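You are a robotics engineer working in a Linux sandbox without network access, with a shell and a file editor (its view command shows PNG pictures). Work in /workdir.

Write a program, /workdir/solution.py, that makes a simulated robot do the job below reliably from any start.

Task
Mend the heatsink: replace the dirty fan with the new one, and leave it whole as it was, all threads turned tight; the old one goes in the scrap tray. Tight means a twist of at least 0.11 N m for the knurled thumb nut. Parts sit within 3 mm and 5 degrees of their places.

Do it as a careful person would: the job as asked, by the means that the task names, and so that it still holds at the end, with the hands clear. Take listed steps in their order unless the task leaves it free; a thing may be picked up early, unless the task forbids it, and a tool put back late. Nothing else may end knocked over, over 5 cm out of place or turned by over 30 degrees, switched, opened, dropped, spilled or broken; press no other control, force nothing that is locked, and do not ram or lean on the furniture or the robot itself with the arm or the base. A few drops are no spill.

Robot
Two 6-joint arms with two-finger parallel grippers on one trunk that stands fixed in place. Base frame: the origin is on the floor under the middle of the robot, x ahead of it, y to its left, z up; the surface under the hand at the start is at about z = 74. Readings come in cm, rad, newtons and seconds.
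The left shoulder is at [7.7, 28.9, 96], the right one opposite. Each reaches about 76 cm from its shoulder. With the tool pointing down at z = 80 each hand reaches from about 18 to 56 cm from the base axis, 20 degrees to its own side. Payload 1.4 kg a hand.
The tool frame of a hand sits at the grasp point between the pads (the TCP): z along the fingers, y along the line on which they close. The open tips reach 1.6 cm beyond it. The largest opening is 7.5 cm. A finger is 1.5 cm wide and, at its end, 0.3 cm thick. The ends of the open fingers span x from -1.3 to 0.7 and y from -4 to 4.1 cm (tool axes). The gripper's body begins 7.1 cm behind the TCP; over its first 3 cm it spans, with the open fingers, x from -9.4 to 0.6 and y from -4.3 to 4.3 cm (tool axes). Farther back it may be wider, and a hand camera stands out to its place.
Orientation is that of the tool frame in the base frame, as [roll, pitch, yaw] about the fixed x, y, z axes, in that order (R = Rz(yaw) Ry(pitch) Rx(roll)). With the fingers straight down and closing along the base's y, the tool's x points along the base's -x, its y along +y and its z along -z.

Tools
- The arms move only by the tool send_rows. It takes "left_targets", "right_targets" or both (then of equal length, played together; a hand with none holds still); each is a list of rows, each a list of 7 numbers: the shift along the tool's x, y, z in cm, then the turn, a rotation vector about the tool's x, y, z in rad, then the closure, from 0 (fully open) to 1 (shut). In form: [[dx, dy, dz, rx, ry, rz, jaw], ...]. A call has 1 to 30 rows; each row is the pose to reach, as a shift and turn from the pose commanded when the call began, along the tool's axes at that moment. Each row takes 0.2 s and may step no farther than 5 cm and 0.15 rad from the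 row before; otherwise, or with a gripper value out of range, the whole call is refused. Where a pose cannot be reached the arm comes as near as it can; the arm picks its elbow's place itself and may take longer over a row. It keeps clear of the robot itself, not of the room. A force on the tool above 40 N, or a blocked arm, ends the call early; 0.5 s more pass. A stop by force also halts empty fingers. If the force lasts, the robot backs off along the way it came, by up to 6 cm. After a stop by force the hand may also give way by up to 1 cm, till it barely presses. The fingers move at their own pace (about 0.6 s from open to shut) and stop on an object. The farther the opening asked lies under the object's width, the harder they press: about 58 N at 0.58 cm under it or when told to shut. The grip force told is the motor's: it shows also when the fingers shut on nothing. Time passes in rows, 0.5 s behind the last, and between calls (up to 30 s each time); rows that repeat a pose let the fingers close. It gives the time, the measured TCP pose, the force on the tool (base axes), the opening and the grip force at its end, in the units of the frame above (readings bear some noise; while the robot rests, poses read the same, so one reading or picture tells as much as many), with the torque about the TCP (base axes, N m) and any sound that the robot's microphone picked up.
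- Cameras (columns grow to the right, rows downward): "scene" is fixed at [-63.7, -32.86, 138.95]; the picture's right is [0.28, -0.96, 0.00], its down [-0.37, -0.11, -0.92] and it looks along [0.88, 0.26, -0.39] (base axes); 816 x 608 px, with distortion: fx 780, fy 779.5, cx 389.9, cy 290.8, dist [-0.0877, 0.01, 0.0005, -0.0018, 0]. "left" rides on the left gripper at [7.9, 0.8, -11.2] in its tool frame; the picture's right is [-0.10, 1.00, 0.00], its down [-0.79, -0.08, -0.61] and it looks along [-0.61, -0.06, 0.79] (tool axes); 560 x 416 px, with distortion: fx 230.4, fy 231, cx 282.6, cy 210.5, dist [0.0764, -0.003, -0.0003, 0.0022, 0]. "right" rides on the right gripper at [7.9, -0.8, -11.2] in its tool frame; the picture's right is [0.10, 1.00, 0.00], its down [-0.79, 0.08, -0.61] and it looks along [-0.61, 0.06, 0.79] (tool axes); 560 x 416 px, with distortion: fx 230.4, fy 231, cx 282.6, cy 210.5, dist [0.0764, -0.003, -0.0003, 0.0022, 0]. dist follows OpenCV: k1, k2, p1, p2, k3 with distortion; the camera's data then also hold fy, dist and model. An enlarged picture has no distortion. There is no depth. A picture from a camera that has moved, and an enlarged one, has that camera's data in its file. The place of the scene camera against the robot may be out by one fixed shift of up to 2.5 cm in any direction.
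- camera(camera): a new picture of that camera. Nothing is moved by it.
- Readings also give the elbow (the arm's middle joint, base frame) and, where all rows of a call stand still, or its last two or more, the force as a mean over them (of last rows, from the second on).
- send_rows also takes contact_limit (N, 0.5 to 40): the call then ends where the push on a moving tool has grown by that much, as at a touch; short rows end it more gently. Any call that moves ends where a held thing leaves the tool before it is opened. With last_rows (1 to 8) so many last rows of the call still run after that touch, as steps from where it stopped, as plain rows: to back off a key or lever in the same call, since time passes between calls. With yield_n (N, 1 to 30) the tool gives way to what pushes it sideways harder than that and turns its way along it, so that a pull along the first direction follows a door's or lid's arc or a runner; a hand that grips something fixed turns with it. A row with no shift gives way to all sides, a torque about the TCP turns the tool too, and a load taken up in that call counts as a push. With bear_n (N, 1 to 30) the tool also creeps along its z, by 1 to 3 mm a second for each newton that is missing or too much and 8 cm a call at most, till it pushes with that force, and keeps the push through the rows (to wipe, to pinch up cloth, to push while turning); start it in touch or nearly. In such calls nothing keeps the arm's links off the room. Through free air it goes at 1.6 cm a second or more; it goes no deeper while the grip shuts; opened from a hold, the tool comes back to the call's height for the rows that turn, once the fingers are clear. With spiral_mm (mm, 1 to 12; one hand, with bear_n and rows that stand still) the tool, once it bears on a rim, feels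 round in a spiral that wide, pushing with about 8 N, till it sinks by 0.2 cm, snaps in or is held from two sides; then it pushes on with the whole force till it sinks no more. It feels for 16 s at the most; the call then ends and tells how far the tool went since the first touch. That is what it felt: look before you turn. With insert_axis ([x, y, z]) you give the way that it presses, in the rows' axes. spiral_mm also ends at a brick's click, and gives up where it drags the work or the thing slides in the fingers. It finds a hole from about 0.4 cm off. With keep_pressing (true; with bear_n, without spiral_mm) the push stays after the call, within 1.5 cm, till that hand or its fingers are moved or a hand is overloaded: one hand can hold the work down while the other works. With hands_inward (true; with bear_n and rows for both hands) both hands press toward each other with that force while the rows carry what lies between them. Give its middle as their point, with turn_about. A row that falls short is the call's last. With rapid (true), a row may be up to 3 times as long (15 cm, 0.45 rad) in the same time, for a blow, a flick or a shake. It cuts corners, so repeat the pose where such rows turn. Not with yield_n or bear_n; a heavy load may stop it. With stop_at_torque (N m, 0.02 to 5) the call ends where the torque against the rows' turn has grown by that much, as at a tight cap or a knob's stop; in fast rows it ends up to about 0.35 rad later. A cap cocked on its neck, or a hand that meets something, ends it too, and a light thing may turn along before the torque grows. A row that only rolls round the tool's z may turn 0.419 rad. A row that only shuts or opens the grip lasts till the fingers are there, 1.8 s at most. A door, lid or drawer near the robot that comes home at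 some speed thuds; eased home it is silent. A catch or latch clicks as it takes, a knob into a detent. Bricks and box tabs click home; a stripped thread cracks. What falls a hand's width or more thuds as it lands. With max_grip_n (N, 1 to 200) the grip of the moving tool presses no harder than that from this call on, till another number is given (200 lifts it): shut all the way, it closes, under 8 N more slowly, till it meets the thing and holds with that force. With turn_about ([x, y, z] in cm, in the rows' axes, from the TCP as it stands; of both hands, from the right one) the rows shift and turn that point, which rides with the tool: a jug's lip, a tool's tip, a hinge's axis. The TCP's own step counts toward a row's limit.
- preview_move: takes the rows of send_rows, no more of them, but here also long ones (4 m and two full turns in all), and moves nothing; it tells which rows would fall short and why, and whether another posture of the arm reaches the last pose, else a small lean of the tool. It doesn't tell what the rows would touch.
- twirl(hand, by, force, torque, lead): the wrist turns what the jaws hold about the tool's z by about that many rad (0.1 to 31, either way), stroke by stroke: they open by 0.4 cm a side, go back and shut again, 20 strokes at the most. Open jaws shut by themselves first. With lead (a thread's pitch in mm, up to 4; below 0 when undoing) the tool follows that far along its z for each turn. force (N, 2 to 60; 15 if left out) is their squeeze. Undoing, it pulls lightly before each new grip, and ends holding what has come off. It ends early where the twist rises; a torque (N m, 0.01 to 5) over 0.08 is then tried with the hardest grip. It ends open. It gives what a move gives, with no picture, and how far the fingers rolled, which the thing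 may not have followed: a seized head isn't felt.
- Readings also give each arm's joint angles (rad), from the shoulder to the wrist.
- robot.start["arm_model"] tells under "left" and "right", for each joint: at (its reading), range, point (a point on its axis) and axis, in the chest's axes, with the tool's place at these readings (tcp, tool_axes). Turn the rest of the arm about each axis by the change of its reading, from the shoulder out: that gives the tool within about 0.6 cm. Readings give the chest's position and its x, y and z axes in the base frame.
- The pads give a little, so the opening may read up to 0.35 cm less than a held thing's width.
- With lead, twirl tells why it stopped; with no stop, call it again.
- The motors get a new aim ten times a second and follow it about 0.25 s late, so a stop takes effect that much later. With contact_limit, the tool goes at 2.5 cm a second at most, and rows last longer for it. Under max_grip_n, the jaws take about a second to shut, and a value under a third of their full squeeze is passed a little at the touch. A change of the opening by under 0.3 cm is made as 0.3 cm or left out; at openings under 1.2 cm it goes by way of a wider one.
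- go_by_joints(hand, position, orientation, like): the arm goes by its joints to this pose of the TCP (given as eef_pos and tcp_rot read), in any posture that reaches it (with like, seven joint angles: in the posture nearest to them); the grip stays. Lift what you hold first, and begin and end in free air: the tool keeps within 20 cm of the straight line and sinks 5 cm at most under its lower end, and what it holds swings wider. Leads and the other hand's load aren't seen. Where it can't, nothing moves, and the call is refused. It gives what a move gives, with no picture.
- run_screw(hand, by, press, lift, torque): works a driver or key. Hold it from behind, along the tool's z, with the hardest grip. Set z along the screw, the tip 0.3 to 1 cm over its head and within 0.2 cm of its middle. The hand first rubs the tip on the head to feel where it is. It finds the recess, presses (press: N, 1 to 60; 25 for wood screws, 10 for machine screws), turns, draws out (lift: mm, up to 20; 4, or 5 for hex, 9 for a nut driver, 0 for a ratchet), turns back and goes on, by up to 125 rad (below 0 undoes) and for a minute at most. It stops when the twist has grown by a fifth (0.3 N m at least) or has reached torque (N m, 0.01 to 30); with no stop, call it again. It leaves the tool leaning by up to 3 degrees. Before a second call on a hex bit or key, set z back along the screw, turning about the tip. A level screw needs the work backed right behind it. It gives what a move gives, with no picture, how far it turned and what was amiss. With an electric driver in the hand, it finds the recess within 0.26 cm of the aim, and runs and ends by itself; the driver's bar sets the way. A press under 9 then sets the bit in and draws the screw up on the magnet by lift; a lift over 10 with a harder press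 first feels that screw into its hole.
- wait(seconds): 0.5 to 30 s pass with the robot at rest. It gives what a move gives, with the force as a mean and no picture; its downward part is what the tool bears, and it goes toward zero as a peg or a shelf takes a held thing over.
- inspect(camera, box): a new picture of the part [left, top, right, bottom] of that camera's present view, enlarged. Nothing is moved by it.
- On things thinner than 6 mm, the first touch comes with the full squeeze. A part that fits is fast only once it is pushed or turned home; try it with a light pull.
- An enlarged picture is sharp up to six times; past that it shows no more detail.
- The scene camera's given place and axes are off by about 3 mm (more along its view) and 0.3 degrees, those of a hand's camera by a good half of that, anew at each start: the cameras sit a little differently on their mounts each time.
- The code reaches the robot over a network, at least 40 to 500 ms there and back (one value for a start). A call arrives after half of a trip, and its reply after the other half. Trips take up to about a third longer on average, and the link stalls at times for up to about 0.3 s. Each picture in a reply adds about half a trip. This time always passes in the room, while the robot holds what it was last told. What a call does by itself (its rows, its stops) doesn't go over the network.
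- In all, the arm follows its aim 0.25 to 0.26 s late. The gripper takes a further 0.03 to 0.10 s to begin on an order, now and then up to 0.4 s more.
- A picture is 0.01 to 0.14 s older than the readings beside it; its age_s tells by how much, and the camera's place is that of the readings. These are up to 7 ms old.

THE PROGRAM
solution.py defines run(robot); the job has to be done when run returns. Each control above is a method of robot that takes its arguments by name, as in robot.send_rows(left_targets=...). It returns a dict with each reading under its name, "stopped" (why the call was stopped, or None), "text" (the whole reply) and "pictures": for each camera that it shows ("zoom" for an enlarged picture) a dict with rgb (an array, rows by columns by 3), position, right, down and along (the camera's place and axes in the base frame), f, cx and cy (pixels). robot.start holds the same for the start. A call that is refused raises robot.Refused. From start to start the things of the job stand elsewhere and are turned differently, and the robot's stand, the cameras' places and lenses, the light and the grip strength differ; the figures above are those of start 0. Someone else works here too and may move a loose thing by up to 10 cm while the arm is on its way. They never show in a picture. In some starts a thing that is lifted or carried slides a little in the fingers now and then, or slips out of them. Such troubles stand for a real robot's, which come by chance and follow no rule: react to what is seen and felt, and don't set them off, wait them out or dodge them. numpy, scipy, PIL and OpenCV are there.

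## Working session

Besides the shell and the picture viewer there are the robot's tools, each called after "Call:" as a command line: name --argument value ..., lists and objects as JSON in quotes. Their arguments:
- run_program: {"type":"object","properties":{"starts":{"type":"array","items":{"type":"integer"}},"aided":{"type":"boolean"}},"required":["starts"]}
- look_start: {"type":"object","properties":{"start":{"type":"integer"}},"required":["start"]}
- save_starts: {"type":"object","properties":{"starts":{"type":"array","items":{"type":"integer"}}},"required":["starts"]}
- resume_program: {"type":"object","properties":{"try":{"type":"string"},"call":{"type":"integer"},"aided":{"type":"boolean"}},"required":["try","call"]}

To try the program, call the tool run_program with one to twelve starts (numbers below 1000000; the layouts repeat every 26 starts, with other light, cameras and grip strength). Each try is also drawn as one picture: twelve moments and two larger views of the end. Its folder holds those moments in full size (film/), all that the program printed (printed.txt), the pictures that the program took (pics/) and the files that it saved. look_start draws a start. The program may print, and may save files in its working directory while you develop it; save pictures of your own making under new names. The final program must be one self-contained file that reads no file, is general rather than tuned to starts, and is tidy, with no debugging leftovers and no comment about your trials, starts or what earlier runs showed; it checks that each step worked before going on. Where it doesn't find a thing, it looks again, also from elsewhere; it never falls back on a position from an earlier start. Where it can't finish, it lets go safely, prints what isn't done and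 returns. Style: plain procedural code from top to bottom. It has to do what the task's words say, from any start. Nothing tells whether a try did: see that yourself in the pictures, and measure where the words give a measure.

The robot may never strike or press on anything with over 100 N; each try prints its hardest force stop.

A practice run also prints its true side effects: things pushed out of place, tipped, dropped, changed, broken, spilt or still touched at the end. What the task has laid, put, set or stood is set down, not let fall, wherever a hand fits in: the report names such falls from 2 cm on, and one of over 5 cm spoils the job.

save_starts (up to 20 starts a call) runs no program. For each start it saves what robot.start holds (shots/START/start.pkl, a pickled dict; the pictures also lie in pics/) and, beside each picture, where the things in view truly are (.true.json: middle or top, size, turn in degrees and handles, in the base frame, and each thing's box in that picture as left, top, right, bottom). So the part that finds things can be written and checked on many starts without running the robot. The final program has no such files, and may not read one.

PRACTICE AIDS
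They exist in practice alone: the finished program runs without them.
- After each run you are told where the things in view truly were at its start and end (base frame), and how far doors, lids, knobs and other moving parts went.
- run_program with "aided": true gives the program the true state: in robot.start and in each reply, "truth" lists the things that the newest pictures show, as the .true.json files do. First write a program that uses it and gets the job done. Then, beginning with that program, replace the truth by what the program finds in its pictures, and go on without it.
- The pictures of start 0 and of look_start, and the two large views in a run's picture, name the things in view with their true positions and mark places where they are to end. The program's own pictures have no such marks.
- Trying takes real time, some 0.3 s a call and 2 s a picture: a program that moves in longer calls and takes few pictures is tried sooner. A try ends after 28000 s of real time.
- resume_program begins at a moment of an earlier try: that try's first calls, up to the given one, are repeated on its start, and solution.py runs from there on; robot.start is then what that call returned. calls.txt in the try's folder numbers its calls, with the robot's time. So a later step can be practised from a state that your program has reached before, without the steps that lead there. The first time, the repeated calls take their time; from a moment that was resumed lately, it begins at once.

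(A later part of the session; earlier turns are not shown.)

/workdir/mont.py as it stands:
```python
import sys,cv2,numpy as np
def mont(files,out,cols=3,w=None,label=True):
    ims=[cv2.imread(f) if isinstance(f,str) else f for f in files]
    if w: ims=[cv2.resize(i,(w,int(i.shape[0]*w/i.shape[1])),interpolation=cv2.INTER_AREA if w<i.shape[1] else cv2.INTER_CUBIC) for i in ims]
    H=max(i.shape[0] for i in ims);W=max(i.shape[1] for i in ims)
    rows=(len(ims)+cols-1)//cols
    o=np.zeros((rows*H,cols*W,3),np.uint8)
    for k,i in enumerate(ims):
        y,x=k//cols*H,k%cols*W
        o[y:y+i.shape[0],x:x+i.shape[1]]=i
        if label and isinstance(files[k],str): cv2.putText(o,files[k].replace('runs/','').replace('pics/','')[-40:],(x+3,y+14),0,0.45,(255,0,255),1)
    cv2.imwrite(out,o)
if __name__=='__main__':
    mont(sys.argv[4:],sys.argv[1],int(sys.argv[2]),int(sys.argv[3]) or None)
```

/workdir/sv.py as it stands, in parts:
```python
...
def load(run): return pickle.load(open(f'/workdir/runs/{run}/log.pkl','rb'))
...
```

```bash
cd /workdir; sed -n 1,280p src/f_parts.py
```

```text
# ---------------------------------------------------------------- carrying parts

STUDS = {'first nut': (2.5, 2.5), 'second nut': (-2.5, -2.5)}
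STUD_TIP = 9.8
SEAT = {'dirty fan': 5.8, 'new fan': 5.8, 'filter': 8.3, 'guard': 9.0, 'nut': 9.15}
# How high above a part's foot the fingers end, how wide they open for it, what they read on it,
# and by how much they may miss that height.
GRASP = {'dirty fan': (0.9, 7.5, 5.96, 0.5), 'new fan': (0.9, 7.5, 5.96, 0.5), 'filter': (0.33, 7.5, 5.96, 0.22),
         'guard': (0.27, 7.5, 5.57, 0.35), 'nut': (1.05, 3.6, 1.66, 0.35)}
NUT_TILT = 13
MEETING, STAND_OFF = (37, 0, TABLE + 32), pose(p=(0, 0, -6))


def holder(name):
    return next((S[hand] for hand in HANDS if S[hand]['load'] == name), None)


def holds(arm, name):
    eyelets = 0.35 if name == 'guard' and not stands(place_of(name)) else 0
    return -0.25 < arm['opening'] - GRASP[kind_of(name)][2] < 0.25 + eyelets


def on_base(base, T):
    return T if base is None else place_of(base) @ T


def grasps_on_fallen_nut(resting):
    """The two slanted grasps with which a hand can tip the nut a quarter turn toward standing and,
    at a higher cost, those with which it can only carry it."""
    grips = ([(0, (0.65, 0, 0.45), 0, -37), (0, (0.25, 0, 0.3), 180, 51)] if lies(resting) else
             [(0, (0.6, 0, 0.25), 0, -38), (0, (0.2, 0, 0.25), 180, 52)])
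    grips += [(7 + abs(tilt) / 30, (0, 0, 0.3), side, tilt) for side in (0, 180) for tilt in (0, 22, -22)]
    return [(cost, inv(resting) @ pinch(np.array(point), side, tilt)) for cost, point, side, tilt in grips]


def grasps_on(name):
    """The tool's poses on a part, each with a cost. Close to the shelf, a fan may be taken off its middle.
    A guard that has tipped over is taken by two of its eyelets."""
    kind, T = kind_of(name), place_of(name)
    if stands(T):
        return [(abs(tilt - 10) / 15 + 3 * abs(x), pinch(rz(side) @ (x, 0, GRASP[kind][0]), side, tilt))
                for tilt in ((NUT_TILT, 0, 26, -20) if kind == 'nut' else (8, 0, 16, 24, 31, 37, -10, -22, -28, -34))
                for side in range(0, 360, 45 if kind == 'nut' else 90)
                for x in ((0, -2, 2, -2.8, 2.8) if 'fan' in kind and T[0, 3] < 24 else (0,))]
    if kind == 'nut':
        return grasps_on_fallen_nut(min(restings(kind), key=lambda resting: abs(lean_of(resting) - lean_of(T))))
    offsets, height = {'guard': ((-2.5, 2.5), 0.25), 'filter': ((0, -2, 2), 0.2)}.get(kind, ((0, -2, 2), 1.2))
    grips = ([(tipped(kind, 180), rz(side) @ (x, 0, height), side) for side in SQUARE for x in offsets]
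             + [(tipped(kind, 90, a), np.array([0, 0, 4.3]), side) for a in SQUARE
                for side in ((0, 180) if name == 'dirty fan' else (0,))])
    grasps = [(norm(point[:2]), inv(resting) @ pinch(point, side, tilt))
              for resting, point, side in grips for tilt in (8, 24, 38, -8, -24, -38)]
    return [(cost + 5 * (1 + (T @ grasp)[2, 2]), grasp) for cost, grasp in grasps]


def plan_for(name, base, goals):
    """The least cost, with its arm, its pose on the part and its goal. Goals are (extra cost, pose on base)."""
    kind, arm = kind_of(name), holder(name)
    width, off_studs = GRASP[kind][1], STUD_TIP + 1.2 - SEAT[kind]
    if arm:
        grasps = [(0, arm, inv(arm['held']))]
    else:
        part, mounted = place_of(name), S['things'][name]['mounted']
        skip, rise = (('sink',), off_studs) if mounted else ((name, ground(part[:3, 3], ('rest', 'tray'))[0]), 3.5)
        grasps = [(cost + 0.5 * (not S[hand]['trained']) + effort(S[hand], part @ grasp, width, skip, rise),
                   S[hand], grasp) for hand in HANDS for cost, grasp in grasps_on(name)]
    plan = (100,)
    for cost, arm, grasp in sorted(grasps, key=lambda item: item[0]):
        for extra, goal in goals:
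            if cost + extra < plan[0]:
                rise = off_studs if base == 'sink' else 3.0
                there = effort(arm, on_base(base, goal) @ grasp, width, (name, base), rise)
                plan = min(plan, (cost + extra + there, arm, grasp, goal), key=lambda item: item[0])
    DBG['plan'] = plan
    return plan


def choose(name, base, goals):
    plan = plan_for(name, base, goals)
    if plan[0] >= 100:
        S['things'][name]['sure'] = bool(holder(name))
        raise RuntimeError('no arm can take the %s there' % name)
    return plan[1:]


def fetch(name, base, goals):
    """Gets the part into a hand that can take it to one of the goals; gives the arm and the goal."""
    if holder(name):
        arm, _, goal = choose(name, base, goals)
        return arm, goal
    kind = kind_of(name)
    for _ in range(4):
        arm, grasp, goal = choose(name, base, goals)
        use(arm)
        planned, mounted = place_of(name), S['things'][name]['mounted']
        travel(arm, before_shelf(arm, over(planned @ grasp, 3.5)), GRASP[kind][1])
        if mounted:
            see_sink(arm)
        if norm(diff(locate(arm, name), planned) * [1, 1, 1, 6, 6, 6]) < 1.5:
            break
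    move(arm, before_shelf(arm, over(place_of(name) @ grasp, 0.6), False))
    if mounted:
        see_sink(arm)
    part = locate(arm, name)
    move(arm, part @ grasp, 0.2)
    settle(arm, part @ grasp, 0.06 if mounted else 0.1)
    send(arm, [up(arm['command'], diff(arm['read'], arm['command'])[2])])
    jaws(arm, 0, 25)
    DBG['grasp'](diff(where(arm), part @ grasp))
    if not holds(arm, name) or abs(diff(where(arm), part @ grasp)[2]) > GRASP[kind][3]:
        arm['barred'].append(arm['command'])
        S['things'][name]['sure'] &= bool(mounted or holds(arm, name))
        raise RuntimeError('the fingers did not close well on the %s' % name)
    arm.update(load=name, held=inv(where(arm)) @ part)
    arm['held'][1, 3] = 0
    move(arm, before_shelf(arm, up(part @ grasp, STUD_TIP + 1.2 - SEAT[kind] if mounted else 2.5)), 0.25)
    remember(name, where(arm) @ arm['held'])
    if mounted:
        see_sink(arm)
    return arm, goal


def let_go(arm, T, mounted=False):
    """Opens the fingers on the load, which rests at T, and lifts the hand clear."""
    name = arm['load']
    if not holds(arm, name):
        raise RuntimeError('the %s has left the fingers' % name)
    jaws(arm, GRASP[kind_of(name)][1])
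    arm['load'] = None
    remember(name, T, mounted)
    lift(arm)


def lay(name, base, goals):
    """Sets a part down at one of the goals and sees that it lies there."""
    just_seen = base is None or not S['things'][base]['sure']
    find(name)
    find(base)
    arm, goal = fetch(name, base, goals)
    travel(arm, up(on_base(base, goal) @ inv(arm['held']), 3.0))
    if not just_seen:
        planned = place_of(base)
        if norm(diff(locate(arm, base), planned)[:2]) > 1.5:
            raise RuntimeError('the %s has moved' % base)
    check_hold(arm)
    target = on_base(base, goal)
    press = 0.8 if 'nut' in name and stands(target) else 0.4
    move(arm, up(target @ inv(arm['held']), -press), 0.25)
    let_go(arm, target)
    seen = locate(arm, name)
    if norm(diff(seen, target)[:2]) > 2 or abs(lean_of(seen) - lean_of(target)) > 10:
        raise RuntimeError('the %s does not lie well' % name)


def load_on_sink(arm):
    """The pose of the load in the heatsink's frame, by sight alone: it holds while the load touches."""
    sight = sink_in(arm, snap_sink(arm))
    if kind_of(arm['load']) != 'nut':
        check_hold(arm)
    return inv(sight[0] if sight else place_of('sink')) @ where(arm) @ arm['held']


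def thread_on(arm, goal, depth, entered):
    """Lowers the load onto the studs' tips and rubs it toward its place until it goes on by entered cm."""
    def tool(height):
        return place_of('sink') @ up(goal, STUD_TIP + height - goal[2, 3]) @ inv(arm['held'])

    travel(arm, tool(1.2))
    for _ in range(5):
        see_sink(arm)
        check_hold(arm)
        move(arm, tool(0.3), 0.2)
        see_sink(arm)
        settle(arm, tool(0.25), 0.07)
        DBG['hover'] = diff(where(arm), tool(0.25))
        send(arm, [up(arm['command'], -0.25 - depth)], 0.15)
        for radius in (0.08, 0.12, 0.16, 0.2, None):
            part = load_on_sink(arm)
            DBG['peck'](part, goal)
            miss = diff(place_of('sink') @ goal, place_of('sink') @ part) * [1, 1, 0, 0, 0, 1]
            if part[2, 3] < STUD_TIP - entered and lean_of(part) < 3 and norm(miss[:2]) < 0.25:
                return
            if radius is None or norm(miss[:2]) > 0.4 or lean_of(part) > 3:
                break
            centre = shift(arm['command'], 0.8 * miss)
            send(arm, [shift(centre, np.r_[rz(a) @ (radius, 0, 0), 0, 0, 0]) for a in range(0, 420, 60)] + [centre])
        move(arm, tool(1.2), 0.3)
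    raise RuntimeError('the %s does not go onto the studs' % arm['load'])


def seated(name):
    T = S['things'][name]['pose']
    return (S['things'][name]['mounted'] and norm(T[:2, 3]) < 0.2 and abs(T[2, 3] - SEAT[name]) < 0.2
            and lean_of(T) < 3 and abs(wrap(yaw_of(T), 90)) < 3)


def read_hub(name):
    """Finds which way round a fan lies, by matching the writing on its hub with that of the old fan."""
    arm = look_at(place_of(name)[:3, 3], 9)
    if arm:
        seen = locate(arm, name)
        DBG['label']([cv2.matchTemplate(hub_label(seen @ spin(a), 1.05), S['label'], cv2.TM_CCOEFF_NORMED).max() for a in (0, 90, 180, 270)])
        likeness = [cv2.matchTemplate(hub_label(seen @ spin(a), 1.05), S['label'], cv2.TM_CCOEFF_NORMED).max()
                    for a in SQUARE]
        S['things'][name]['pose'] = S['things'][name]['pose'] @ spin(SQUARE[np.argmax(likeness)])


def needs_new_grip(name):
    return holder(name) and S['tries'] in (2, 5, 8)


def lay_ready(name):
    lay(name, None, [(cost + abs(yaw_of(inv(place_of('sink')) @ T)) / 15, T) for cost, T in free_places(name)])


def mount(name):
    """Puts a part onto the studs the way round that it belongs, by way of the table if the wrist
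    cannot turn it so far at once, and sees that it sits."""
    find('sink')
    find_upright(name)
    if not holder(name) and place_of(name)[0, 3] < S['shelf'] + 3:
        lay_ready(name)
    if name == 'new fan' and not holder(name):
        read_hub(name)
    goals = [(20 * (a != 0), pose(rz(a), (0, 0, SEAT[name]))) for a in SQUARE]
    if needs_new_grip(name) or plan_for(name, 'sink', goals)[0] >= 100:
        lay_ready(name)
    arm, goal = fetch(name, 'sink', goals)
    while abs(yaw_of(goal)) > 1 and S['detours'].count(name) < 2:
        S['detours'].append(name)
        lay_ready(name)
        arm, goal = fetch(name, 'sink', goals)
    thread_on(arm, goal, 0.7, 0.3)
    move(arm, place_of('sink') @ up(goal, -0.4) @ inv(arm['held']), 0.25)
    part = load_on_sink(arm)
    DBG['peck'](part, goal)
    if part[2, 3] > SEAT[name] + 0.3:
        raise RuntimeError('the %s sticks on the studs' % name)
    let_go(arm, place_of('sink') @ goal, mounted=True)
    see_sink(arm)
    locate(arm, name)
    if not seated(name):
        raise RuntimeError('the %s does not sit flat' % name)


def free_places(name, arm=None):
    """Goals on bare table, with room round them, well within reach of the arm that is to lay the part."""
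    bare = S['bare'] & (S['clutter'] == 0)
    for other, thing in S['things'].items():
        if other != name and not thing['mounted'] and not holder(other):
            bare &= uncovered([other], 1.4 if 'nut' in other else 0)
    room = cv2.distanceTransform(np.uint8(bare), cv2.DIST_L2, 5) * MAP_CELL - SIZE[kind_of(name)][0]
    x, y = MAP_PLACES[..., 0], MAP_PLACES[..., 1]
    arms = [arm or holder(name) or S[hand] for hand in HANDS]
    reach = np.min([np.hypot(x - a, y - b) for a, b, _ in (each['model']['point'][0] for each in arms)], 0)
    cost = (0.5 * np.maximum(0, 7 - room) + 2 * np.maximum(0, 3 - room) + 50 * (room < 1)
            + 0.1 * np.hypot(x - 36, y) + np.maximum(0, 27 - x) + 0.7 * np.maximum(0, reach - 44))
    places = []
    for _ in range(20):
        best = np.unravel_index(cost.argmin(), cost.shape)
        places.append((cost[best], MAP_PLACES[best]))
        cost[np.linalg.norm(MAP_PLACES - MAP_PLACES[best], axis=2) < 3.5] = 1000
    return [(extra - places[0][0], pose(rz(a), place)) for extra, place in places for a in range(0, 360, 45)]


def put_down(arm):
    """Frees a hand of its load, if it has one: upright where the wrist can manage it, or else just as it hangs."""
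    name = arm['load']
    if name:
        places = free_places(name)
        hanging = [(cost + 30, T @ pinch(np.zeros(3), 0, 8) @ arm['held']) for cost, T in places]
        lay(name, None, places + [(cost, up(T, max(0, TABLE - solid(name, T)[:, 2].min()))) for cost, T in hanging])


def stand_nut(name):
    """Stands a nut on the table. One that has fallen over is tipped up by quarter turns, and is
    first laid elsewhere or pointed another way if no hand can tip it where it is."""
    def next_grasp(T):
```

```bash
cd /workdir; sed -n 215,271p src/e_look.py; sed -n 1,30p src/d_arm.py; sed -n 225,364p src/d_arm.py; cat src/h_job.py
```

```text
        guesses = [turned(pose(p=MAP_MIDDLE + (0, 0, z)), name) for z in ((-2, 2) if name == 'sink' else (0,))]
        seen, share, _ = max((detect(picture, name, group, MAP_RADIUS, spread) for group in guesses),
                             key=lambda result: result[1])
        if share > ENOUGH[name] + 0.1 and part_in_view(picture, seen, name) > (0.75 if name == 'sink' else 0.6):
            remember(name, pose(rz(yaw_of(seen)), (*seen[:2, 3], TABLE)))


def chart_table(arm, raw):
    """Adds to the map of bare table what this picture shows of it: smooth, bright and joined to the heatsink."""
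    image, in_view = from_above(develop(arm, raw), MAP_MIDDLE, MAP_RADIUS, MAP_CELL)
    level = np.log(image + 25)
    slope = np.hypot(cv2.Sobel(level, cv2.CV_32F, 1, 0), cv2.Sobel(level, cv2.CV_32F, 0, 1)).max(2) / 8
    local = abs(app(inv(place_of('sink')), MAP_PLACES))
    ring = in_view & (abs(np.maximum(local[..., 0] - 8, local[..., 1] - 6.5) - 2) < 1)
    if ring.any():
        bright = image.mean(2) > 0.6 * np.percentile(image.mean(2)[ring], 75)
        patches = cv2.connectedComponents(np.uint8(in_view & bright & (slope < 0.035)), connectivity=4)[1]
        S['bare'] |= np.isin(patches, patches[ring & (patches > 0)])


def uncovered(names, margin):
    """The cells of the map that lie farther than margin from these things."""
    return np.all([(abs(app(inv(place_of(name)), MAP_PLACES))[..., :2] > np.add(SIZE[kind_of(name)][:2], margin)).any(2)
                   for name in names], 0)


def chart_clutter():
    """Takes whatever stands beyond the bare table, and is not known, to rise steeply from its foot."""
    bare = cv2.morphologyEx(np.uint8(S['bare']), cv2.MORPH_OPEN, np.ones((7, 7))) > 0
    strange = np.maximum.accumulate(bare) & ~bare & uncovered(('sink', 'rest', 'tray', 'new fan'), 3)
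    S['clutter'] = 3 * MAP_CELL * cv2.distanceTransform(np.uint8(strange), cv2.DIST_L2, 5)


def survey(names):
    """Looks over the table with both hands, from as many places as it takes to find the things."""
    for views in SURVEY_VIEWS:
        for side, arm in ((1, S['left']), (-1, S['right'])):
            for x, y, yaw, tilt in views:
                missing = [name for name in names if not S['things'].get(name, {}).get('sure')]
                if not missing and arm['looks'] > 2:
                    break
                travel(arm, pinch(np.array([x, side * y, TABLE + 23]), side * yaw, tilt), None if arm['load'] else 7.5)
                arm['looks'] += 1
                if not arm['gauged'] and not arm['trained']:
                    arm['gauged'] = calibrate_mount(arm)
                raw = snap(arm)
                if 'sink' in missing:
                    pick_out(arm, raw, ['sink'])
                    S['doubt'][-3:, -3:] += 9 * np.eye(3)
                sight = S['things'].get('sink', {}).get('sure') and sink_in(arm, raw, 8)
                if sight:
                    learn(arm, *sight, (0.1, 0.015))
                    chart_table(arm, raw)
                    pick_out(arm, raw, [name for name in missing if name != 'sink'])
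    missing = [name for name in names if not S['things'].get(name, {}).get('sure')]
    if missing:
        raise RuntimeError('not found: ' + ', '.join(missing))


# ---------------------------------------------------------------- the arms
# The arms are not where they read. A Kalman filter learns their errors, and the heatsink's place,
# from every picture of the heatsink's base plate.

JOINTS = [0, 1, 3, 4, 5, 6]
PER_ARM = 36


def reading(reply, hand):
    return pose(Rotation.from_euler('xyz', reply[hand + '_tcp_rot']).as_matrix(), reply[hand + '_eef_pos'])


def camera_pose(picture):
    return rigid([picture['right'], picture['down'], picture['along']], picture['position'])


def setup(robot):
    S.update(robot=robot, errors=np.zeros(2 * PER_ARM + 3), doubt=np.eye(2 * PER_ARM + 3), things={}, detours=[],
             shelf=SHELF_FRONT, bare=np.zeros(MAP_PLACES.shape[:2], bool), clutter=np.zeros(MAP_PLACES.shape[:2]))
    for i, hand in enumerate(HANDS):
        lens, tool = robot.start['pictures'][hand], reading(robot.start, hand)
        mount = inv(tool) @ camera_pose(lens)
        S[hand] = dict(name=hand, model=robot.start['arm_model'][hand], lens=lens, given=mount, mount=mount,
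                       columns=np.arange(PER_ARM) + i * PER_ARM, command=tool, adrift=True, width=7.5,
                       load=None, barred=[], way_back=[], looks=0, gauged=False, trained=False)
    note(robot.start)




def over(T, z):
    """The tool z cm higher than at T, in the plane of its fingers."""
    return shift(T, np.r_[z * unit([0, 0, 1] - T[2, 1] * T[:3, 1]), 0, 0, 0])


def hand_points(width):
    """Points on the fingers, the gripper's body, the wrist and the camera, in the tool's frame."""
    fingers = ((0.7, 1.55, 0.3), (-0.45, 1.45, 0.3), (0.7, 0, 0.4), (-1.65, 0, 0.4), (0.7, -2.2, 1),
               (-3.6, -2.2, 1), (0.7, -4.7, 2), (-3, -4.7, 2), (-6.2, -4.7, 2), (-9.7, -5.4, 2))
    camera = ((3.5, -12), (6.2, -12.3), (9.6, -9.7), (11.3, -11.9))
    return np.array([(x, s * (width / 2 + thick), z) for s in (-1, 1) for x, z, thick in fingers]
                    + [(x, y, z) for x in (-9.4, -7, -4.4, -2, 0.6) for y in np.linspace(-4.6, 4.6, 5)
                       for z in (-7.1, -11)]
                    + [(x, y, z) for x in (-8, 0) for y in (-4, 0, 4) for z in (-15, -19, -23)]
                    + [(x, y, z) for x, z in camera for y in (-3, 0, 3)])


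def rise_needed(T, points, skip=(), gap=0.8):
    """How much higher than T the points must be to clear the things by gap."""
    need = 0.0
    for name, thing in S['things'].items():
        if name not in skip and not thing['mounted'] and name not in (S['left']['load'], S['right']['load']):
            local = app(inv(pose(rz(yaw_of(thing['pose'])), thing['pose'][:3, 3])) @ T, points)
            box = (*SIZE[kind_of(name)][:2], solid(name, thing['pose'])[:, 2].max() - thing['pose'][2, 3])
            for a, b, high in [(8, 6.5, 1), (6, 4.2, 5.8), (3.4, 3.4, 11.6)] if name == 'sink' else [box]:
                over = (abs(local[:, 0]) < a + gap) & (abs(local[:, 1]) < b + gap)
                need = max(need, high + gap - local[over, 2].min(initial=99))
    return need


def into_clutter(places):
    """How deep the places may lie in things that are on the table but not part of the job."""
    cells = np.clip((places - MAP_PLACES[0, 0])[:, :2] / MAP_CELL, 0, len(MAP_PLACES) - 1).astype(int)
    return (TABLE + S['clutter'][tuple(cells.T)] - places[:, 2])[places[:, 2] > TABLE + 2].max(initial=0)


def into_shelf(arm, command, gap, passing=False):
    """How far the hand and its load reach past the front of the robot's shelf.
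    A hand that is passing up or down has to keep out from under it, too."""
    balls = HAND_BALLS
    if arm['load']:
        balls = np.vstack([balls, np.c_[solid(arm['load'], arm['held']), np.full(8, 0.5)]])
    x, _, z = app(command, balls[:, :3]).T
    beside = np.maximum(z - SHELF_TOP, 0 if passing else np.maximum(SHELF_UNDERSIDE - z, 0))
    room = (balls[:, 3] + gap) ** 2 - beside ** 2
    return (SHELF_FRONT + np.sqrt(abs(room)) - x)[room > 0].max(initial=0)


def before_shelf(arm, T, passing=True):
    """T, drawn out from the shelf as far as needed, and in the plane of the fingers if that leads out."""
    way = np.cross(T[:3, 1], [0, 0, 1])
    way = way / way[0] if abs(way[0]) > 0.5 else np.array([1, 0, 0])
    return shift(T, np.r_[into_shelf(arm, aim(arm, T), 1.3 if passing else 0.3, passing) * way, 0, 0, 0])


def effort(arm, T, width, skip=(), rise=0.0):
    """The cost of working at T and up to rise above it; 30 or more: it collides or is out of reach."""
    if T[2, 2] > 0.35 or abs(T[2, 1]) > 0.75:
        return 200
    command = aim(arm, T, 1)
    margin = min(joints_for(arm, up(command, z))[1] for z in {0.0, rise})
    points = hand_points(width)
    hit = rise_needed(T, points, skip) + into_shelf(arm, command, 0)
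    barred = any(norm(diff(command, B) * [1, 1, 0.3, 9, 9, 9]) < 2.2 for B in arm['barred'])
    grounded = app(T, points)[:, 2].min() < TABLE - 0.25
    return (100 * (margin < 0.08 or grounded) + 30 * (hit > 0) + 10 * hit + 50 * barred + 10 * max(0, 0.45 - margin)
            + abs(heading(arm, T) - bearing(arm, T[:3, 3])) / 150 + max(0, 17 - (T @ arm['mount'])[0, 3]) / 3
            + 4 * into_shelf(arm, command, 0.8, True) + min(3 * into_clutter(app(T, points)), 20))


def eased(arm, T):
    """T, leaned outward as far as it takes to keep the wrist off its stop."""
    outward = rz(bearing(arm, T[:3, 3])) @ [0, -1, 0]
    leaning = (shift(T, np.r_[0, 0, 0, rad(a) * outward]) for a in range(0, 41, 4))
    return next((L for L in leaning if joints_for(arm, L)[1] > 0.1), T)


def lift(arm):
    send(arm, [eased(arm, before_shelf(arm, up(arm['command'], z), z > 2)) for z in (1.0, 2.0, 3.0)], 0.6)


def anchor(arm):
    """Rows count from the last command, so a hand that was stopped or kept back is given that pose outright."""
    try:
        call('go_by_joints', hand=arm['name'], position=arm['command'][:3, 3].tolist(),
             orientation=Rotation.from_matrix(arm['command'][:3, :3]).as_euler('xyz').tolist(),
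             like=np.insert(arm['joints'], 2, 0).tolist())
        arm['adrift'] = False
    except S['robot'].Refused:
        arm['adrift'] = True


def go(arm, T, width=None):
    """Goes up, over whatever is in the way, and down to T. A stretched arm dips as it sets off."""
    def over_shelf(X):
        command = aim(arm, X, 1)
        return next(z for z in range(40) if not into_shelf(arm, up(command, z), 1.2, True))

    arm['adrift'] |= norm(diff(arm['read'], arm['command'])[:2]) > 0.45
    start, points = where(arm), hand_points(max(arm['opening'], width or 0))
    if arm['load']:
        points = np.vstack([points, solid(arm['load'], arm['held'])])
    way = [start] + path(arm, start, T, 1.5)
    gaps = 1.5 + np.linspace(np.clip(4 * (1.1 - arm['joints'][2]), 0, 2), 0, len(way))
    z = np.array([X[2, 3] + max(rise_needed(X, points, gap=gap), over_shelf(X)) for X, gap in zip(way, gaps)])
    z = np.max([z, np.r_[z[1:], 0], np.r_[0, z[:-1]]], 0)
    z = np.minimum(np.maximum.accumulate(z), np.maximum.accumulate(z[::-1])[::-1])
    commands = [eased(arm, aim(arm, up(X, height - X[2, 3]))) for X, height in zip(way, z)]
    if z[0] > start[2, 3] + 0.3 or arm['adrift']:
        send(arm, commands[:1], 1.0)
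    if arm['adrift']:
        anchor(arm)
    if width is not None:
        arm['width'] = width
    send(arm, commands[1:] + [eased(arm, aim(arm, T))] * 3, 1.8)


def glide(arm, T):
    """Takes a hand that is high above the table to T, turning all its joints evenly."""
    postures = np.linspace(arm['joints'], joints_for(arm, aim(arm, T))[0], 12)[1:-1]
    send(arm, [chain(arm, joints)[0] for joints in postures] + [aim(arm, T)] * 3, 1.8)


def park(arm):
    home, tool = pinch(np.array([27, 37 if arm['name'] == 'left' else -37, TABLE + 26]), 0, 0), where(arm)
    if tool[2, 3] > TABLE + 27 and lean_of(tool) < 145:
        glide(arm, home)
    elif norm(diff(tool, home)[:3]) > 4:
        go(arm, home)


def other_arm(arm):
    return S['left' if arm['name'] == 'right' else 'right']


def travel(arm, T, width=None):
    park(other_arm(arm))
    go(arm, T, width)


# ---------------------------------------------------------------- the job

def recover():
    """After a mishap: notes a load that has gone, opens empty hands, and takes the hands back and up a little.
    When a step keeps failing, what they hold is put down, to be taken anew."""
    call('wait', seconds=0.5)
    for arm in (S[hand] for hand in HANDS):
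        name = arm['load']
        if name and not holds(arm, name):
            remember(name, where(arm) @ arm['held'])
            S['things'][name]['sure'], arm['load'] = False, None
        if not arm['load'] and arm['width'] == 0:
            jaws(arm, min(7.5, arm['opening'] + 2))
        if arm['way_back']:
            send(arm, [arm['way_back'].pop()], 0.6)
        if where(arm)[2, 3] < TABLE + 15:
            lift(arm)
    for hand in HANDS if S['tries'] in (4, 7) else ():
        put_down(S[hand])


def attempt(step, *arguments):
    S['left']['barred'], S['right']['barred'] = [], []
    for tries in range(10):
        S['tries'] = tries
        try:
            if tries:
                recover()
            return step(*arguments)
        except RuntimeError as trouble:
            if tries == 9 or 'nowhere' in str(trouble) and tries > 1:
                raise
            DBG['mishap']()
            print('Trying again:', trouble)


def note_stack():
    for name in ('dirty fan', 'filter', 'guard', *STUDS):
        S['things'][name] = dict(pose=pose(p=(*STUDS.get(name, (0, 0)), SEAT[kind_of(name)])), mounted=True, sure=True)
    survey(['sink', 'rest', 'tray', 'new fan'])
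    chart_clutter()


def withdraw(arm):
    """Sets down whatever the hand still holds and takes the hand out of the way."""
    try:
        attempt(recover)
        attempt(put_down, arm)
        attempt(park, arm)
    except (RuntimeError, S['robot'].Refused) as trouble:
        print('The %s hand could not withdraw: %s.' % (arm['name'], trouble))


def run(robot):
    setup(robot)
    steps = [('find the things', note_stack),
             ('take off the first nut', take_off_nut, 'first nut'),
             ('take off the second nut', take_off_nut, 'second nut'),
             ('lay the guard aside', set_aside, 'guard', (0, 4, 1.0)),
             ('lay the filter aside', set_aside, 'filter', (0, -4, 1.2)),
             ('scrap the dirty fan', scrap, 'dirty fan'),
             ('mount the new fan', mount, 'new fan'),
             ('mount the filter', mount, 'filter'),
             ('mount the guard', mount, 'guard'),
             ('tighten the first nut', put_on_nut, 'first nut'),
             ('tighten the second nut', put_on_nut, 'second nut')]
    del steps[:DBG.get('skip', 0)]
    try:
        while steps:
            DBG['step'](steps[0][0])
            attempt(*steps[0][1:])
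            steps.pop(0)
    except (RuntimeError, robot.Refused) as trouble:
        print('Giving up: %s. Not done: %s.' % (trouble, ', '.join(step[0] for step in steps)))
    for hand in HANDS:
        withdraw(S[hand])
```

```bash
cd /workdir; ls; cat rs.py; cat sv.py; cat mkexp.py; cat src/z_dev.py; ls -d */089* tries/089* 2>/dev/null
```

```text
G.pkl
ba1.pkl
calls.py
det1.py
drop.txt
e1.py
e2.py
e3.py
e4.py
e5.py
e6.py
e7.py
e8.py
ed.py
exp.py
fallen.pkl
final.py
fl.py
fl2.py
fl3.py
fl4.py
fl5.py
fl6.py
geo0.py
geo1.py
geo2.py
geo3.py
geo4.py
geo5.py
lib.py
m1.png
m2.png
mk.sh
mkexp.py
mont.py
notes.py
o0.txt
o1.txt
old
oor.py
p1.py
p2.py
ph.py
pics
plans.py
probe.py
probeD.pkl
probe_run.txt
pv.py
rs.py
runs
short.py
shots
solution.py
src
st_start358.pkl
st_start361.pkl
start0
stop.txt
sv.py
t1.py
t10.py
t11.py
t12.py
t13.py
t14.py
t15.py
t16.py
t17.py
t18.py
t19.py
t2.py
t20.py
t21.py
t22.py
t23.py
t24.py
t25.py
t26.py
t27.py
t28.py
t29.py
t3.py
t30.py
t31.py
t32.py
t33.py
t34.py
t35.py
t36.py
t37.py
t38.py
t39.py
t4.py
t40.py
t41.py
t42.py
t43.py
t44.py
t45.py
t46.py
t47.py
t48.py
t49.py
t5.py
t50.py
t51.py
t52.py
t53.py
t54.py
t55.py
t56.py
t57.py
t58.py
t59.py
t6.py
t7.py
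t8.py
t9.py
v2.pkl
vis.py
# python3 rs.py RUN ck [call [code]] : builds solution.py that resumes with that checkpoint's state (call must be a picture or wait)
import sys,pickle,zlib,base64,os,numpy as np
os.system('sh mk.sh')
from sv import *
S.update(pickle.load(open(f'runs/{sys.argv[1]}/ck{sys.argv[2]}.pkl','rb')))
n=sys.argv[3] if len(sys.argv)>3 else sys.argv[2]
if n!=sys.argv[2]:
    L=load(sys.argv[1])['log']
    for l in L[int(sys.argv[2]):int(n)]:
        note(l['r'])
        for h in HANDS:
            if h+'_targets' in l['kw']: S[h]['width']=7.5*(1-l['kw'][h+'_targets'][-1][6])
    for h in HANDS: S[h]['command']=L[int(n)-1]['cmd'][h]
for h in HANDS: S[h].setdefault('way_back',[])
S['shelf']=SHELF_FRONT+where(S['right'])[0,3]-S['right']['read'][0,3]
if 'clutter' not in S: chart_clutter()
if len(sys.argv)>4: exec(sys.argv[4])
for h in ('left','right'): S[h]['lens']=dict(S[h]['lens'],rgb=np.zeros_like(S[h]['lens']['rgb']))
open('solution.py','a').write('RESUME=(%r,%s)\n'%(base64.b64encode(zlib.compress(pickle.dumps(dict(S)))).decode(),n))
# python3 sv.py RUN cols call[:k] ...   draws the logged sights
from lib import *
def load(run): return pickle.load(open(f'/workdir/runs/{run}/log.pkl','rb'))
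def big(p): return dict(p,rgb=cv2.imdecode(p['jpg'],1),free=cv2.imdecode(p['free'],0).astype(np.float32))
if __name__=='__main__':
    ims=[]
    for a in sys.argv[2:]:
        if '_' in a: L=load(a)['log']; run=a; continue
        for s in L[int(a)-1].get('sights',[]):
            p=big(s['pic']); f=OUTLINE[kind_of(s['name'])] if 'E' not in s else (lambda eye:s['E'].astype(float)); fit(p,s['T'],f,[1e-4]*6,(1.5,))
            o=draw(p,s['T'],f,inl=DBG.get('inl'),k=1); o[p['free']<.5]//=2; ims.append(label(o,f"{run[:3]} {a} {s['name']} {s['share']:.2f}"))
    mont(ims,'m1.png',int(sys.argv[1]))
# python3 mkexp.py RUN CALL 'body lines' : resume with a new survey
import sys,pickle,zlib,base64,os
os.system('sh mk.sh')
from sv import *
D=load(sys.argv[1]); st=D['start']; L=D['log']; n=int(sys.argv[2])
class R: pass
r=R(); r.start=st; setup(r)
for l in L[:n]:
    note(l['r'])
    for h in HANDS:
        if h+'_targets' in l['kw']: S[h]['width']=7.5*(1-l['kw'][h+'_targets'][-1][6])
for h in HANDS:
    S[h]['command']=L[n-1]['cmd'][h]; S[h]['lens']=dict(S[h]['lens'],rgb=np.zeros_like(S[h]['lens']['rgb']))
del S['robot']
s=open('exp.py').read().split('def fresh')[0]
s+='STATE=%r\n'%base64.b64encode(zlib.compress(pickle.dumps(dict(S)))).decode()
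s+='''def _run(robot):
    S.update(pickle.loads(__import__('zlib').decompress(__import__('base64').b64decode(STATE))),robot=robot)
    for h in HANDS:
        if S[h]['command'][2,3]<92: lift(S[h]); lift(S[h]); lift(S[h])
    note_stack()
'''+''.join('    '+l.strip()+'\n' for l in sys.argv[3].split(';'))
open('solution.py','a').write(s)


# dev hooks
import pickle,traceback,time
np.set_printoptions(precision=2,suppress=True,linewidth=200)
LOG=[]; NOTES=[]; T0=time.time()
def say(*a): NOTES.append(f"[{len(LOG)}] "+' '.join(f'{x:.2f}' if isinstance(x,float) else str(x) for x in a))
_call=call
def call(control,**kw):
    r=_call(control,**kw); LOG.append(dict(name=control,kw=kw,r={k:v for k,v in r.items() if k not in ('pictures','text')},cmd={h:S[h]['command'] for h in HANDS}))
    for l in r.get('text','').split('\n'):
        if __import__('re').search('sound|hear|crack|click|thud|micro|snap',l,2): say('SOUND',l[:200])

    return r
def _small(p): return dict({k:v for k,v in p.items() if k not in('rgb','free')},jpg=cv2.imencode('.jpg',p['rgb'],[1,96])[1],free=cv2.imencode('.png',np.uint8(p['free']))[1])
_sight_of=sight_of
def sight_of(arm,name,expected,*a,**k):
    r=_sight_of(arm,name,expected,*a,**k); p,T,sh=DBG['sight']
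    LOG[-1].setdefault('sights',[]).append(dict(pic=_small(p),name=name,T=T,share=sh,expected=expected,tool=where(arm)))
    if r is None or not ('nut' in name and S['things'][name]['mounted']): say('  sight',name,'held' if arm['load']==name else '',float(sh),diff(T,expected)*[10,10,10,57,57,57])
    return r
_sink_in=sink_in
def sink_in(arm,raw,*a):
    r=_sink_in(arm,raw,*a)
    if r is None or DBG['sink']<.85: say('  sink share',DBG['sink'],DBG['stack'])
    LOG[-1].setdefault('sights',[]).append(dict(pic=_small(develop(arm,raw)),name='sink',T=r[0] if r else place_of('sink'),share=DBG['sink'],stack=DBG.get('stack'),E=stack_outline(app(inv(place_of('sink')),(where(arm)@arm['mount'])[:3,3])).astype(np.float16)))
    return r
_learn=learn
def learn(arm,*a):
    _learn(arm,*a); m,s=DBG['learn']
    if s>15 or not arm['trained']: say('  learn',arm['name'],m*[10,10,10,57,57,57],float(s))
_choose=plan_for
def plan_for(name,base,goals):
    try: return _choose(name,base,goals)
    finally:
        p=DBG['plan']
        if len(p)>1:
            T=on_base(base,p[3])@p[2]; say('  plan',name,float(p[0]),p[1]['name'],'tilt',int(180-lean_of(p[2])),'turn',int(heading(p[1],T)-bearing(p[1],T[:3,3])),'goal',p[3][:3,3],int(yaw_of(p[3])))
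DBG['mishap']=lambda: say('MISHAP',traceback.format_exc().strip().split('\n')[-1][14:150],'@',' '.join(f.name for f in traceback.extract_tb(__import__('sys').exc_info()[2])[1:]))
def _hunt(name,p,T,sh):
    say('  hunt',name,float(sh),T[:3,3],int(lean_of(T))); LOG[-1].setdefault('sights',[]).append(dict(pic=_small(p),name=name,T=T,share=sh))
DBG['hunt']=_hunt
def _step(t):
    S['nstep']=S.get('nstep',0)+1
    say('STEP',t,int(time.time()-T0),LOG[-1]['r'].get('clock') if LOG else 0)
    pickle.dump({k:v for k,v in S.items() if k not in('robot','picture')},open('ck%d.pkl'%len(LOG),'wb'))
DBG['step']=_step
DBG['peck']=lambda part,goal: say('  peck',(part[:3,3]-[*goal[:2,3],STUD_TIP])*10,diff(part,goal)[3:]*57,'hover',DBG['hover'][:3]*10)
DBG['stroke']=lambda rise: say('  stroke',DBG['rise']*10,DBG['sight'][2])
DBG['again']=lambda d: say('  again',d)
DBG['grasp']=lambda d: say('  grasp',d[:3]*10)
DBG['label']=lambda s: say('  label',np.array(s))
DBG['lift']=lambda g: say('  lift',float(g))
TW=[]
def _tw(arm,name,goal,twist):
    past=''
    if 'truth' in S['robot'].start and (twist>.11 or len(TW)%8==0):
        t=call('inspect',camera=arm['name'],box=[200,100,360,260])['truth']
        t=t if isinstance(t,list) else t.get('things') or list(t.values())[0]
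        t=t if isinstance(t,list) else t['things']
        n=[x for x in t if 'nut' in x['name'] and np.hypot(*(np.array(x['centre'][:2])-arm['read'][:2,3]))<3.2]
        past='@%d'%wrap(-135-n[0]['yaw']) if n else ''
    TW.append('%d%s%s'%(round(100*twist),'',past))
DBG['step twist']=_tw
def _twist(i,t=''): say('  twist',float(i),t,' '.join(TW)); TW.clear()
DBG['twist']=_twist
DBG['pass']=lambda c,part,grasp,giver: say('  pass',float(c),giver['name'],'lean',int(lean_of(part)),'grasp',grasp[:3,3],'giver',inv(giver['held'])[:3,3])
_setup=setup
def setup(robot):
    if 'RESUME' not in globals(): return _setup(robot)
    import base64,zlib
    S.update(pickle.loads(zlib.decompress(base64.b64decode(RESUME[0]))),robot=robot); LOG.extend({'r':{}} for _ in range(RESUME[1])); DBG['skip']=S['nstep']-1; S['nstep']-=1
_run=run
def run(robot):
    t0=time.time()
    try: _run(robot)
    except Exception as e: say('CRASH',traceback.format_exc()[-900:]); print('CRASH',repr(e))
    finally:
        say('END',time.time()-t0,time.process_time())
        open('notes.txt','w').write('\n'.join(NOTES)+'\n'); pickle.dump(dict(start=robot.start,log=LOG),open('log.pkl','wb'))
runs/089_start392
runs/089_start393
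runs/089_start394
runs/089_start395
runs/089_start396
runs/089_start397
runs/089_start398
runs/089_start399
runs/089_start400
runs/089_start401
```

```bash
cd /workdir; grep -n "MAP_" src/*.py | head -20; cat calls.py t42.py
```

```text
src/a_geo.py:21:MAP_MIDDLE, MAP_RADIUS, MAP_CELL = np.array([42, 0, TABLE]), 34, 0.5
src/a_geo.py:22:MAP_PLACES = MAP_MIDDLE + np.moveaxis(np.mgrid[-68:69, -68:69, 0:1][..., 0], 0, -1) * MAP_CELL
src/d_arm.py:21:             shelf=SHELF_FRONT, bare=np.zeros(MAP_PLACES.shape[:2], bool), clutter=np.zeros(MAP_PLACES.shape[:2]))
src/d_arm.py:259:    cells = np.clip((places - MAP_PLACES[0, 0])[:, :2] / MAP_CELL, 0, len(MAP_PLACES) - 1).astype(int)
src/e_look.py:215:        guesses = [turned(pose(p=MAP_MIDDLE + (0, 0, z)), name) for z in ((-2, 2) if name == 'sink' else (0,))]
src/e_look.py:216:        seen, share, _ = max((detect(picture, name, group, MAP_RADIUS, spread) for group in guesses),
src/e_look.py:224:    image, in_view = from_above(develop(arm, raw), MAP_MIDDLE, MAP_RADIUS, MAP_CELL)
src/e_look.py:227:    local = abs(app(inv(place_of('sink')), MAP_PLACES))
src/e_look.py:237:    return np.all([(abs(app(inv(place_of(name)), MAP_PLACES))[..., :2] > np.add(SIZE[kind_of(name)][:2], margin)).any(2)
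src/e_look.py:245:    S['clutter'] = 3 * MAP_CELL * cv2.distanceTransform(np.uint8(strange), cv2.DIST_L2, 5)
src/f_parts.py:254:    room = cv2.distanceTransform(np.uint8(bare), cv2.DIST_L2, 5) * MAP_CELL - SIZE[kind_of(name)][0]
src/f_parts.py:255:    x, y = MAP_PLACES[..., 0], MAP_PLACES[..., 1]
src/f_parts.py:263:        places.append((cost[best], MAP_PLACES[best]))
src/f_parts.py:264:        cost[np.linalg.norm(MAP_PLACES - MAP_PLACES[best], axis=2) < 3.5] = 1000
from sv import *
L=load(sys.argv[1])['log']
for i in range(int(sys.argv[2]),int(sys.argv[3])+1):
    l=L[i-1]; r=l['r']; kw=l['kw']
    h='left' if 'left_targets' in kw or kw.get('hand')=='left' else 'right' if 'right_targets' in kw or kw.get('hand')=='right' else None
    if h: print(i,l['name'],h,len(kw.get(h+'_targets',[])),'pos',r[h+'_eef_pos'],'cmd',l['cmd'][h][:3,3],'j',np.array(r[h+'_joint angles']),'o',r[h+'_opening'],'F',r[h+'_wrist_force'],r['stopped'] or '',[(k[:22],v) for k,v in r.items() if 'reach' in k or 'sound' in k] or '')
    else: print(i,l['name'],kw)
from t41 import *
run=sys.argv[1]
ims=[]
for n in map(int,sys.argv[2:]):
    p=picture(run,n); im=p['rgb'][:,:,::-1]; im=(255*(im/255.)**.7).astype(np.uint8)
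    ims.append(label(np.ascontiguousarray(cv2.resize(im,(420,310))),'%d %s'%(n,np.round(p['position']).astype(int))))
mont(ims,'m1.png',4)
```

```bash
cd /workdir; ls runs/089_start398 | head; cat runs/089_start398/printed.txt; sed -n 385,430p runs/089_start398/calls.txt | cut -c1-220; ls runs | tail -50 | tr '\n' ' '; ls runs/*/ck*.pkl | awk -F/ '{print $2}' | uniq | tr '\n' ' '
```

```text
calls.txt
film
film.png
pics
printed.txt
solution.py
Trying again: the new fan is not where it was
Trying again: the hand is held up
Trying again: stopped in row 19 (right hand): the arm was blocked (forearm on something outside); the commanded pose is now the measured one
Trying again: the first nut has not taken the thread
Trying again: stopped in row 18 (left hand): the held thing left the tool; the commanded pose is now the measured one
385 797.9 s wait
386 799.7 s send_rows
387 800.7 s send_rows
388 801.5 s go_by_joints
389 805.1 s send_rows
390 805.2 s inspect
391 808.7 s send_rows
392 809.7 s send_rows
393 811.5 s send_rows
394 811.6 s inspect
395 813.5 s send_rows
396 817.1 s send_rows
397 817.2 s inspect
398 819.5 s send_rows
399 819.6 s inspect
400 821.1 s send_rows
401 822.1 s send_rows
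402 823.0 s send_rows
403 824.6 s send_rows
404 827.2 s send_rows
405 828.4 s send_rows
406 835.0 s send_rows
407 835.8 s send_rows
408 836.0 s inspect
409 836.2 s inspect
410 837.9 s send_rows
411 838.0 s inspect
412 840.1 s send_rows
413 840.2 s inspect
414 840.5 s inspect
415 844.2 s send_rows
416 844.3 s inspect
417 844.5 s inspect
418 845.6 s send_rows
419 847.4 s send_rows
420 847.5 s inspect
421 847.9 s inspect
422 851.2 s send_rows
423 856.0 s send_rows
424 856.1 s inspect
425 858.5 s send_rows
426 858.7 s inspect
427 860.2 s send_rows
428 861.3 s send_rows
429 862.3 s send_rows
430 863.3 s send_rows
075_start375 076_start377 077_start377 077_start380 078_start366 078_start372 078_start374 078_start375 078_start377 078_start378 079_start366 079_start372 079_start374 079_start377 079_start378 079_start380 080_start374 081_start374 082_start374 083_start374 084_start374 085_start366 085_start374 085_start375 085_start377 085_start378 086_start382 086_start383 086_start384 086_start385 086_start386 086_start387 086_start388 086_start389 086_start390 086_start391 087_start384 087_start386 088_start386 088_start412 089_start392 089_start393 089_start394 089_start395 089_start396 089_start397 089_start398 089_start399 089_start400 089_start401 020_start1 020_start3 022_start1 022_start3 023_start1 023_start10 023_start20 023_start3 024_start1 025_start1 026_start1 027_start104 027_start106 027_start108 027_start110 027_start115 027_start119 027_start120 027_start122 027_start126 027_start129 029_start104 029_start106 029_start108 029_start110 029_start115 029_start119 029_start120 029_start122 029_start126 029_start129 031_start104 031_start106 031_start108 031_start115 031_start119 031_start120 031_start126 031_start201 031_start202 031_start205 034_start104 035_start120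 036_start120 037_start120 038_start312 038_start313 038_start314 038_start315 038_start316 038_start317 038_start318 038_start319 038_start320 038_start321 039_start320 040_start319 041_start318 045_start318 046_start318 047_start318 048_start322 048_start323 048_start324 048_start325 048_start326 048_start327 048_start328 048_start329 048_start330 048_start331 054_start325 055_start329 056_start329 057_start328 058_start328 059_start332 059_start333 059_start334 059_start335 059_start336 059_start337 059_start338 059_start339 059_start340 059_start341 060_start338 062_start338 063_start338 064_start338 065_start338 066_start335 067_start335 068_start342 068_start343 068_start344 068_start345 068_start346 068_start347 068_start348 068_start349 068_start350 068_start351 070_start358 070_start361 071_start362 071_start363 071_start364 071_start365 071_start366 071_start367 071_start368 071_start369 071_start370 071_start371 072_start372 072_start373 072_start374 072_start375 072_start376 072_start377 072_start378 072_start379 072_start380 072_start381 088_start386 088_start412 
```

```bash
cd /workdir; cat t41.py; cat lib.py | head -60; ls shots | tr '\n' ' '; python3 - <<'E'
import json,glob
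f=sorted(glob.glob('/workdir/shots/*/*.true.json')+glob.glob('/workdir/shots/*/*/*.true.json'))
print(len(f), f[:3])
print(json.dumps(json.load(open([x for x in f if 'scene' in x][0])))[:2500])
E
```

```text
# replay 069 pictures with the state of the 070 run
from sv import *
import json
from PIL import Image
def picture(run,n):
    f=glob.glob(f'runs/{run}/pics/{n:03d}_*.png')[0]
    p=json.load(open(f[:-3]+'json')); p['rgb']=np.array(Image.open(f).convert('RGB')); return p
def state(run,ck,raw,hand):
    S.update(pickle.load(open(f'runs/{run}/ck{ck}.pkl','rb')))
    arm=S[hand]
    arm['read']=camera_pose(raw)@inv(arm['given']); arm['command']=arm['read']; arm['joints']=joints_for(arm,arm['read'])[0]; arm['opening']=7.5
    return arm
if __name__=='__main__':
    ims=[]
    for run,ck,ns in (('start361',271,(317,320,323)),('start358',285,(330,333,334,338,345,349))):
      for n in ns:
        raw=picture('069_'+run,n); arm=state('070_'+run,ck,raw,'left')
        p=develop(arm,raw); sink=place_of('sink'); spread=np.array([1,1,1,.03,.03,.05])
        a=fit(p,sink,sink_outline,spread); b=detect(p,'sink',turned(sink,'sink',18),4,2*spread)
        r=sink_in(arm,raw,4)
        print(run,n,raw['position'],'fit',a[1],diff(a[0],sink)*[10,10,10,57,57,57],'det',b[1],diff(b[0],sink)*[10,10,10,57,57,57],r is not None,DBG['sink'],DBG['stack'])
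        ims.append(label(draw(p,sink,stack_outline,k=1),str(n)))
    mont(ims,'m1.png',3)
import pickle,glob,sys
for f in sorted(glob.glob('/workdir/src/[a-h]_*.py')): exec(compile(open(f).read(),f,'exec'))
np.set_printoptions(precision=2,suppress=True,linewidth=200)
from mont import mont
def draw(pic,T,outline,o=None,k=1.5,inl=None):
    if o is None:
        im=pic['rgb'][:,:,::-1]; im=(255*(im/255.)**.7).astype(np.uint8)
        o=cv2.resize(im,None,fx=k,fy=k,interpolation=cv2.INTER_CUBIC)
    uv=visible(pic,T,outline)[1]
    for i,u in enumerate(uv):
        col=(0,255,0) if inl is None or len(inl)!=len(uv) or inl[i] else (255,0,255)
        cv2.circle(o,tuple(int(v*16) for v in (u+.5)*k-.5),16,col,-1,cv2.LINE_AA,4)
    return o
def label(o,t): cv2.putText(o,t,(4,20),0,.7,(0,255,255),2); return o
S['shelf']=16
0 1 10 11 12 13 14 15 16 17 18 19 2 20 21 22 23 24 25 26 27 28 29 3 30 31 4 5 6 7 8 9 96 ['/workdir/shots/0/pics/000_left.true.json', '/workdir/shots/0/pics/000_right.true.json', '/workdir/shots/0/pics/000_scene.true.json']
{"time_s": 0.0, "things": [{"name": "new fan", "centre": [20.5, -9.7, 75.2], "size": [6.0, 6.0, 2.5], "yaw": -87.0, "tilt": 0, "foot_top_z": [74.0, 76.5]}, {"name": "dust filter", "centre": [38.2, -1.4, 82.6], "size": [6.0, 6.0, 0.7], "yaw": -135.0, "tilt": 0, "foot_top_z": [82.3, 83.0], "box": [355, 345, 407, 373]}, {"name": "wire guard", "centre": [38.2, -1.4, 83.4], "size": [5.9, 5.9, 0.8], "yaw": -135.0, "tilt": 0, "foot_top_z": [83.0, 83.8], "box": [356, 344, 406, 368]}, {"name": "knurled thumb nut", "centre": [38.2, 2.1, 84.1], "size": [1.8, 1.8, 2.0], "yaw": -135.0, "tilt": 0, "foot_top_z": [83.1, 85.1], "box": [352, 337, 364, 353]}, {"name": "knurled thumb nut", "centre": [38.2, -4.9, 84.1], "size": [1.8, 1.8, 2.0], "yaw": -135.0, "tilt":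 0, "foot_top_z": [83.1, 85.1], "box": [397, 344, 409, 359]}, {"name": "dirty fan", "centre": [38.2, -1.4, 81.0], "size": [6.0, 6.0, 2.5], "yaw": -135.0, "tilt": 0, "foot_top_z": [79.8, 82.3], "box": [355, 357, 407, 387]}, {"name": "cool scrap", "top": [49.8, 13.1, 74.4], "size": [12.4, 11.4], "yaw": -135.0}, {"name": "ribbed parts rest", "centre": [33.6, -19.4, 74.6], "size": [9.0, 18.0, 1.2], "yaw": -135.0, "tilt": 0, "foot_top_z": [74.0, 75.2], "box": [447, 413, 510, 443]}, {"name": "copper heatsink", "centre": [38.2, -1.4, 78.9], "size": [16.0, 13.0, 9.8], "yaw": -135.0, "tilt": 0, "foot_top_z": [74.0, 83.8], "box": [322, 368, 443, 427]}, {"name": "brown parts box lid flap", "centre": [20.5, -24.0, 74.1], "handles": [[21.5, -23.1, 74.1]], "moves": "turns", "axis": [0.71, -0.71, 0.0], "pivot": [19.0, -25.5, 74.1], "now": 0.0, "shut_open": [90.0, 0.0]}, {"name": "scrap tray", "centre": [49.8, 13.1, 75.7], "size": [13.0, 12.0, 3.5], "yaw": -135.0, "tilt": 0, "foot_top_z": [74.0, 77.5], "box": [276, 322, 366, 382]}, {"name": "brown parts box lid", "centre": [14.0, -30.6, 74.1], "moves": "turns", "axis": [0.71, -0.71, 0.0], "pivot": [8.9, -35.6, 74.1], "now": 0.0, "shut_open": [90.0, 0.0]}, {"name": "brown parts box right lid wing", "centre": [21.7, -37.9, 74.1], "handles": [[23.7, -38.1, 74.1]], "moves": "turns", "axis": [-0.71, -0.71, 0.0], "pivot": [20.1, -36.7, 74.1], "now": 0.0, "shut_open": [90.0, 0.0]}, {"name": "leaflet", "centre": [58.7, -33.9, 87.3], "size": [42.0, 19.3, 26.5], "yaw": -141.0, "tilt": 0, "foot_top_z": [74.0, 100.5], "box": [489, 198, 742, 452]}, {"name": "brown parts box right back ear", "centre": [15.4, -45.7, 74.1], "handles": [[16.6, -43.9, 74.1]], "moves": "turns", "axis": [0.71, -0.71,
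```

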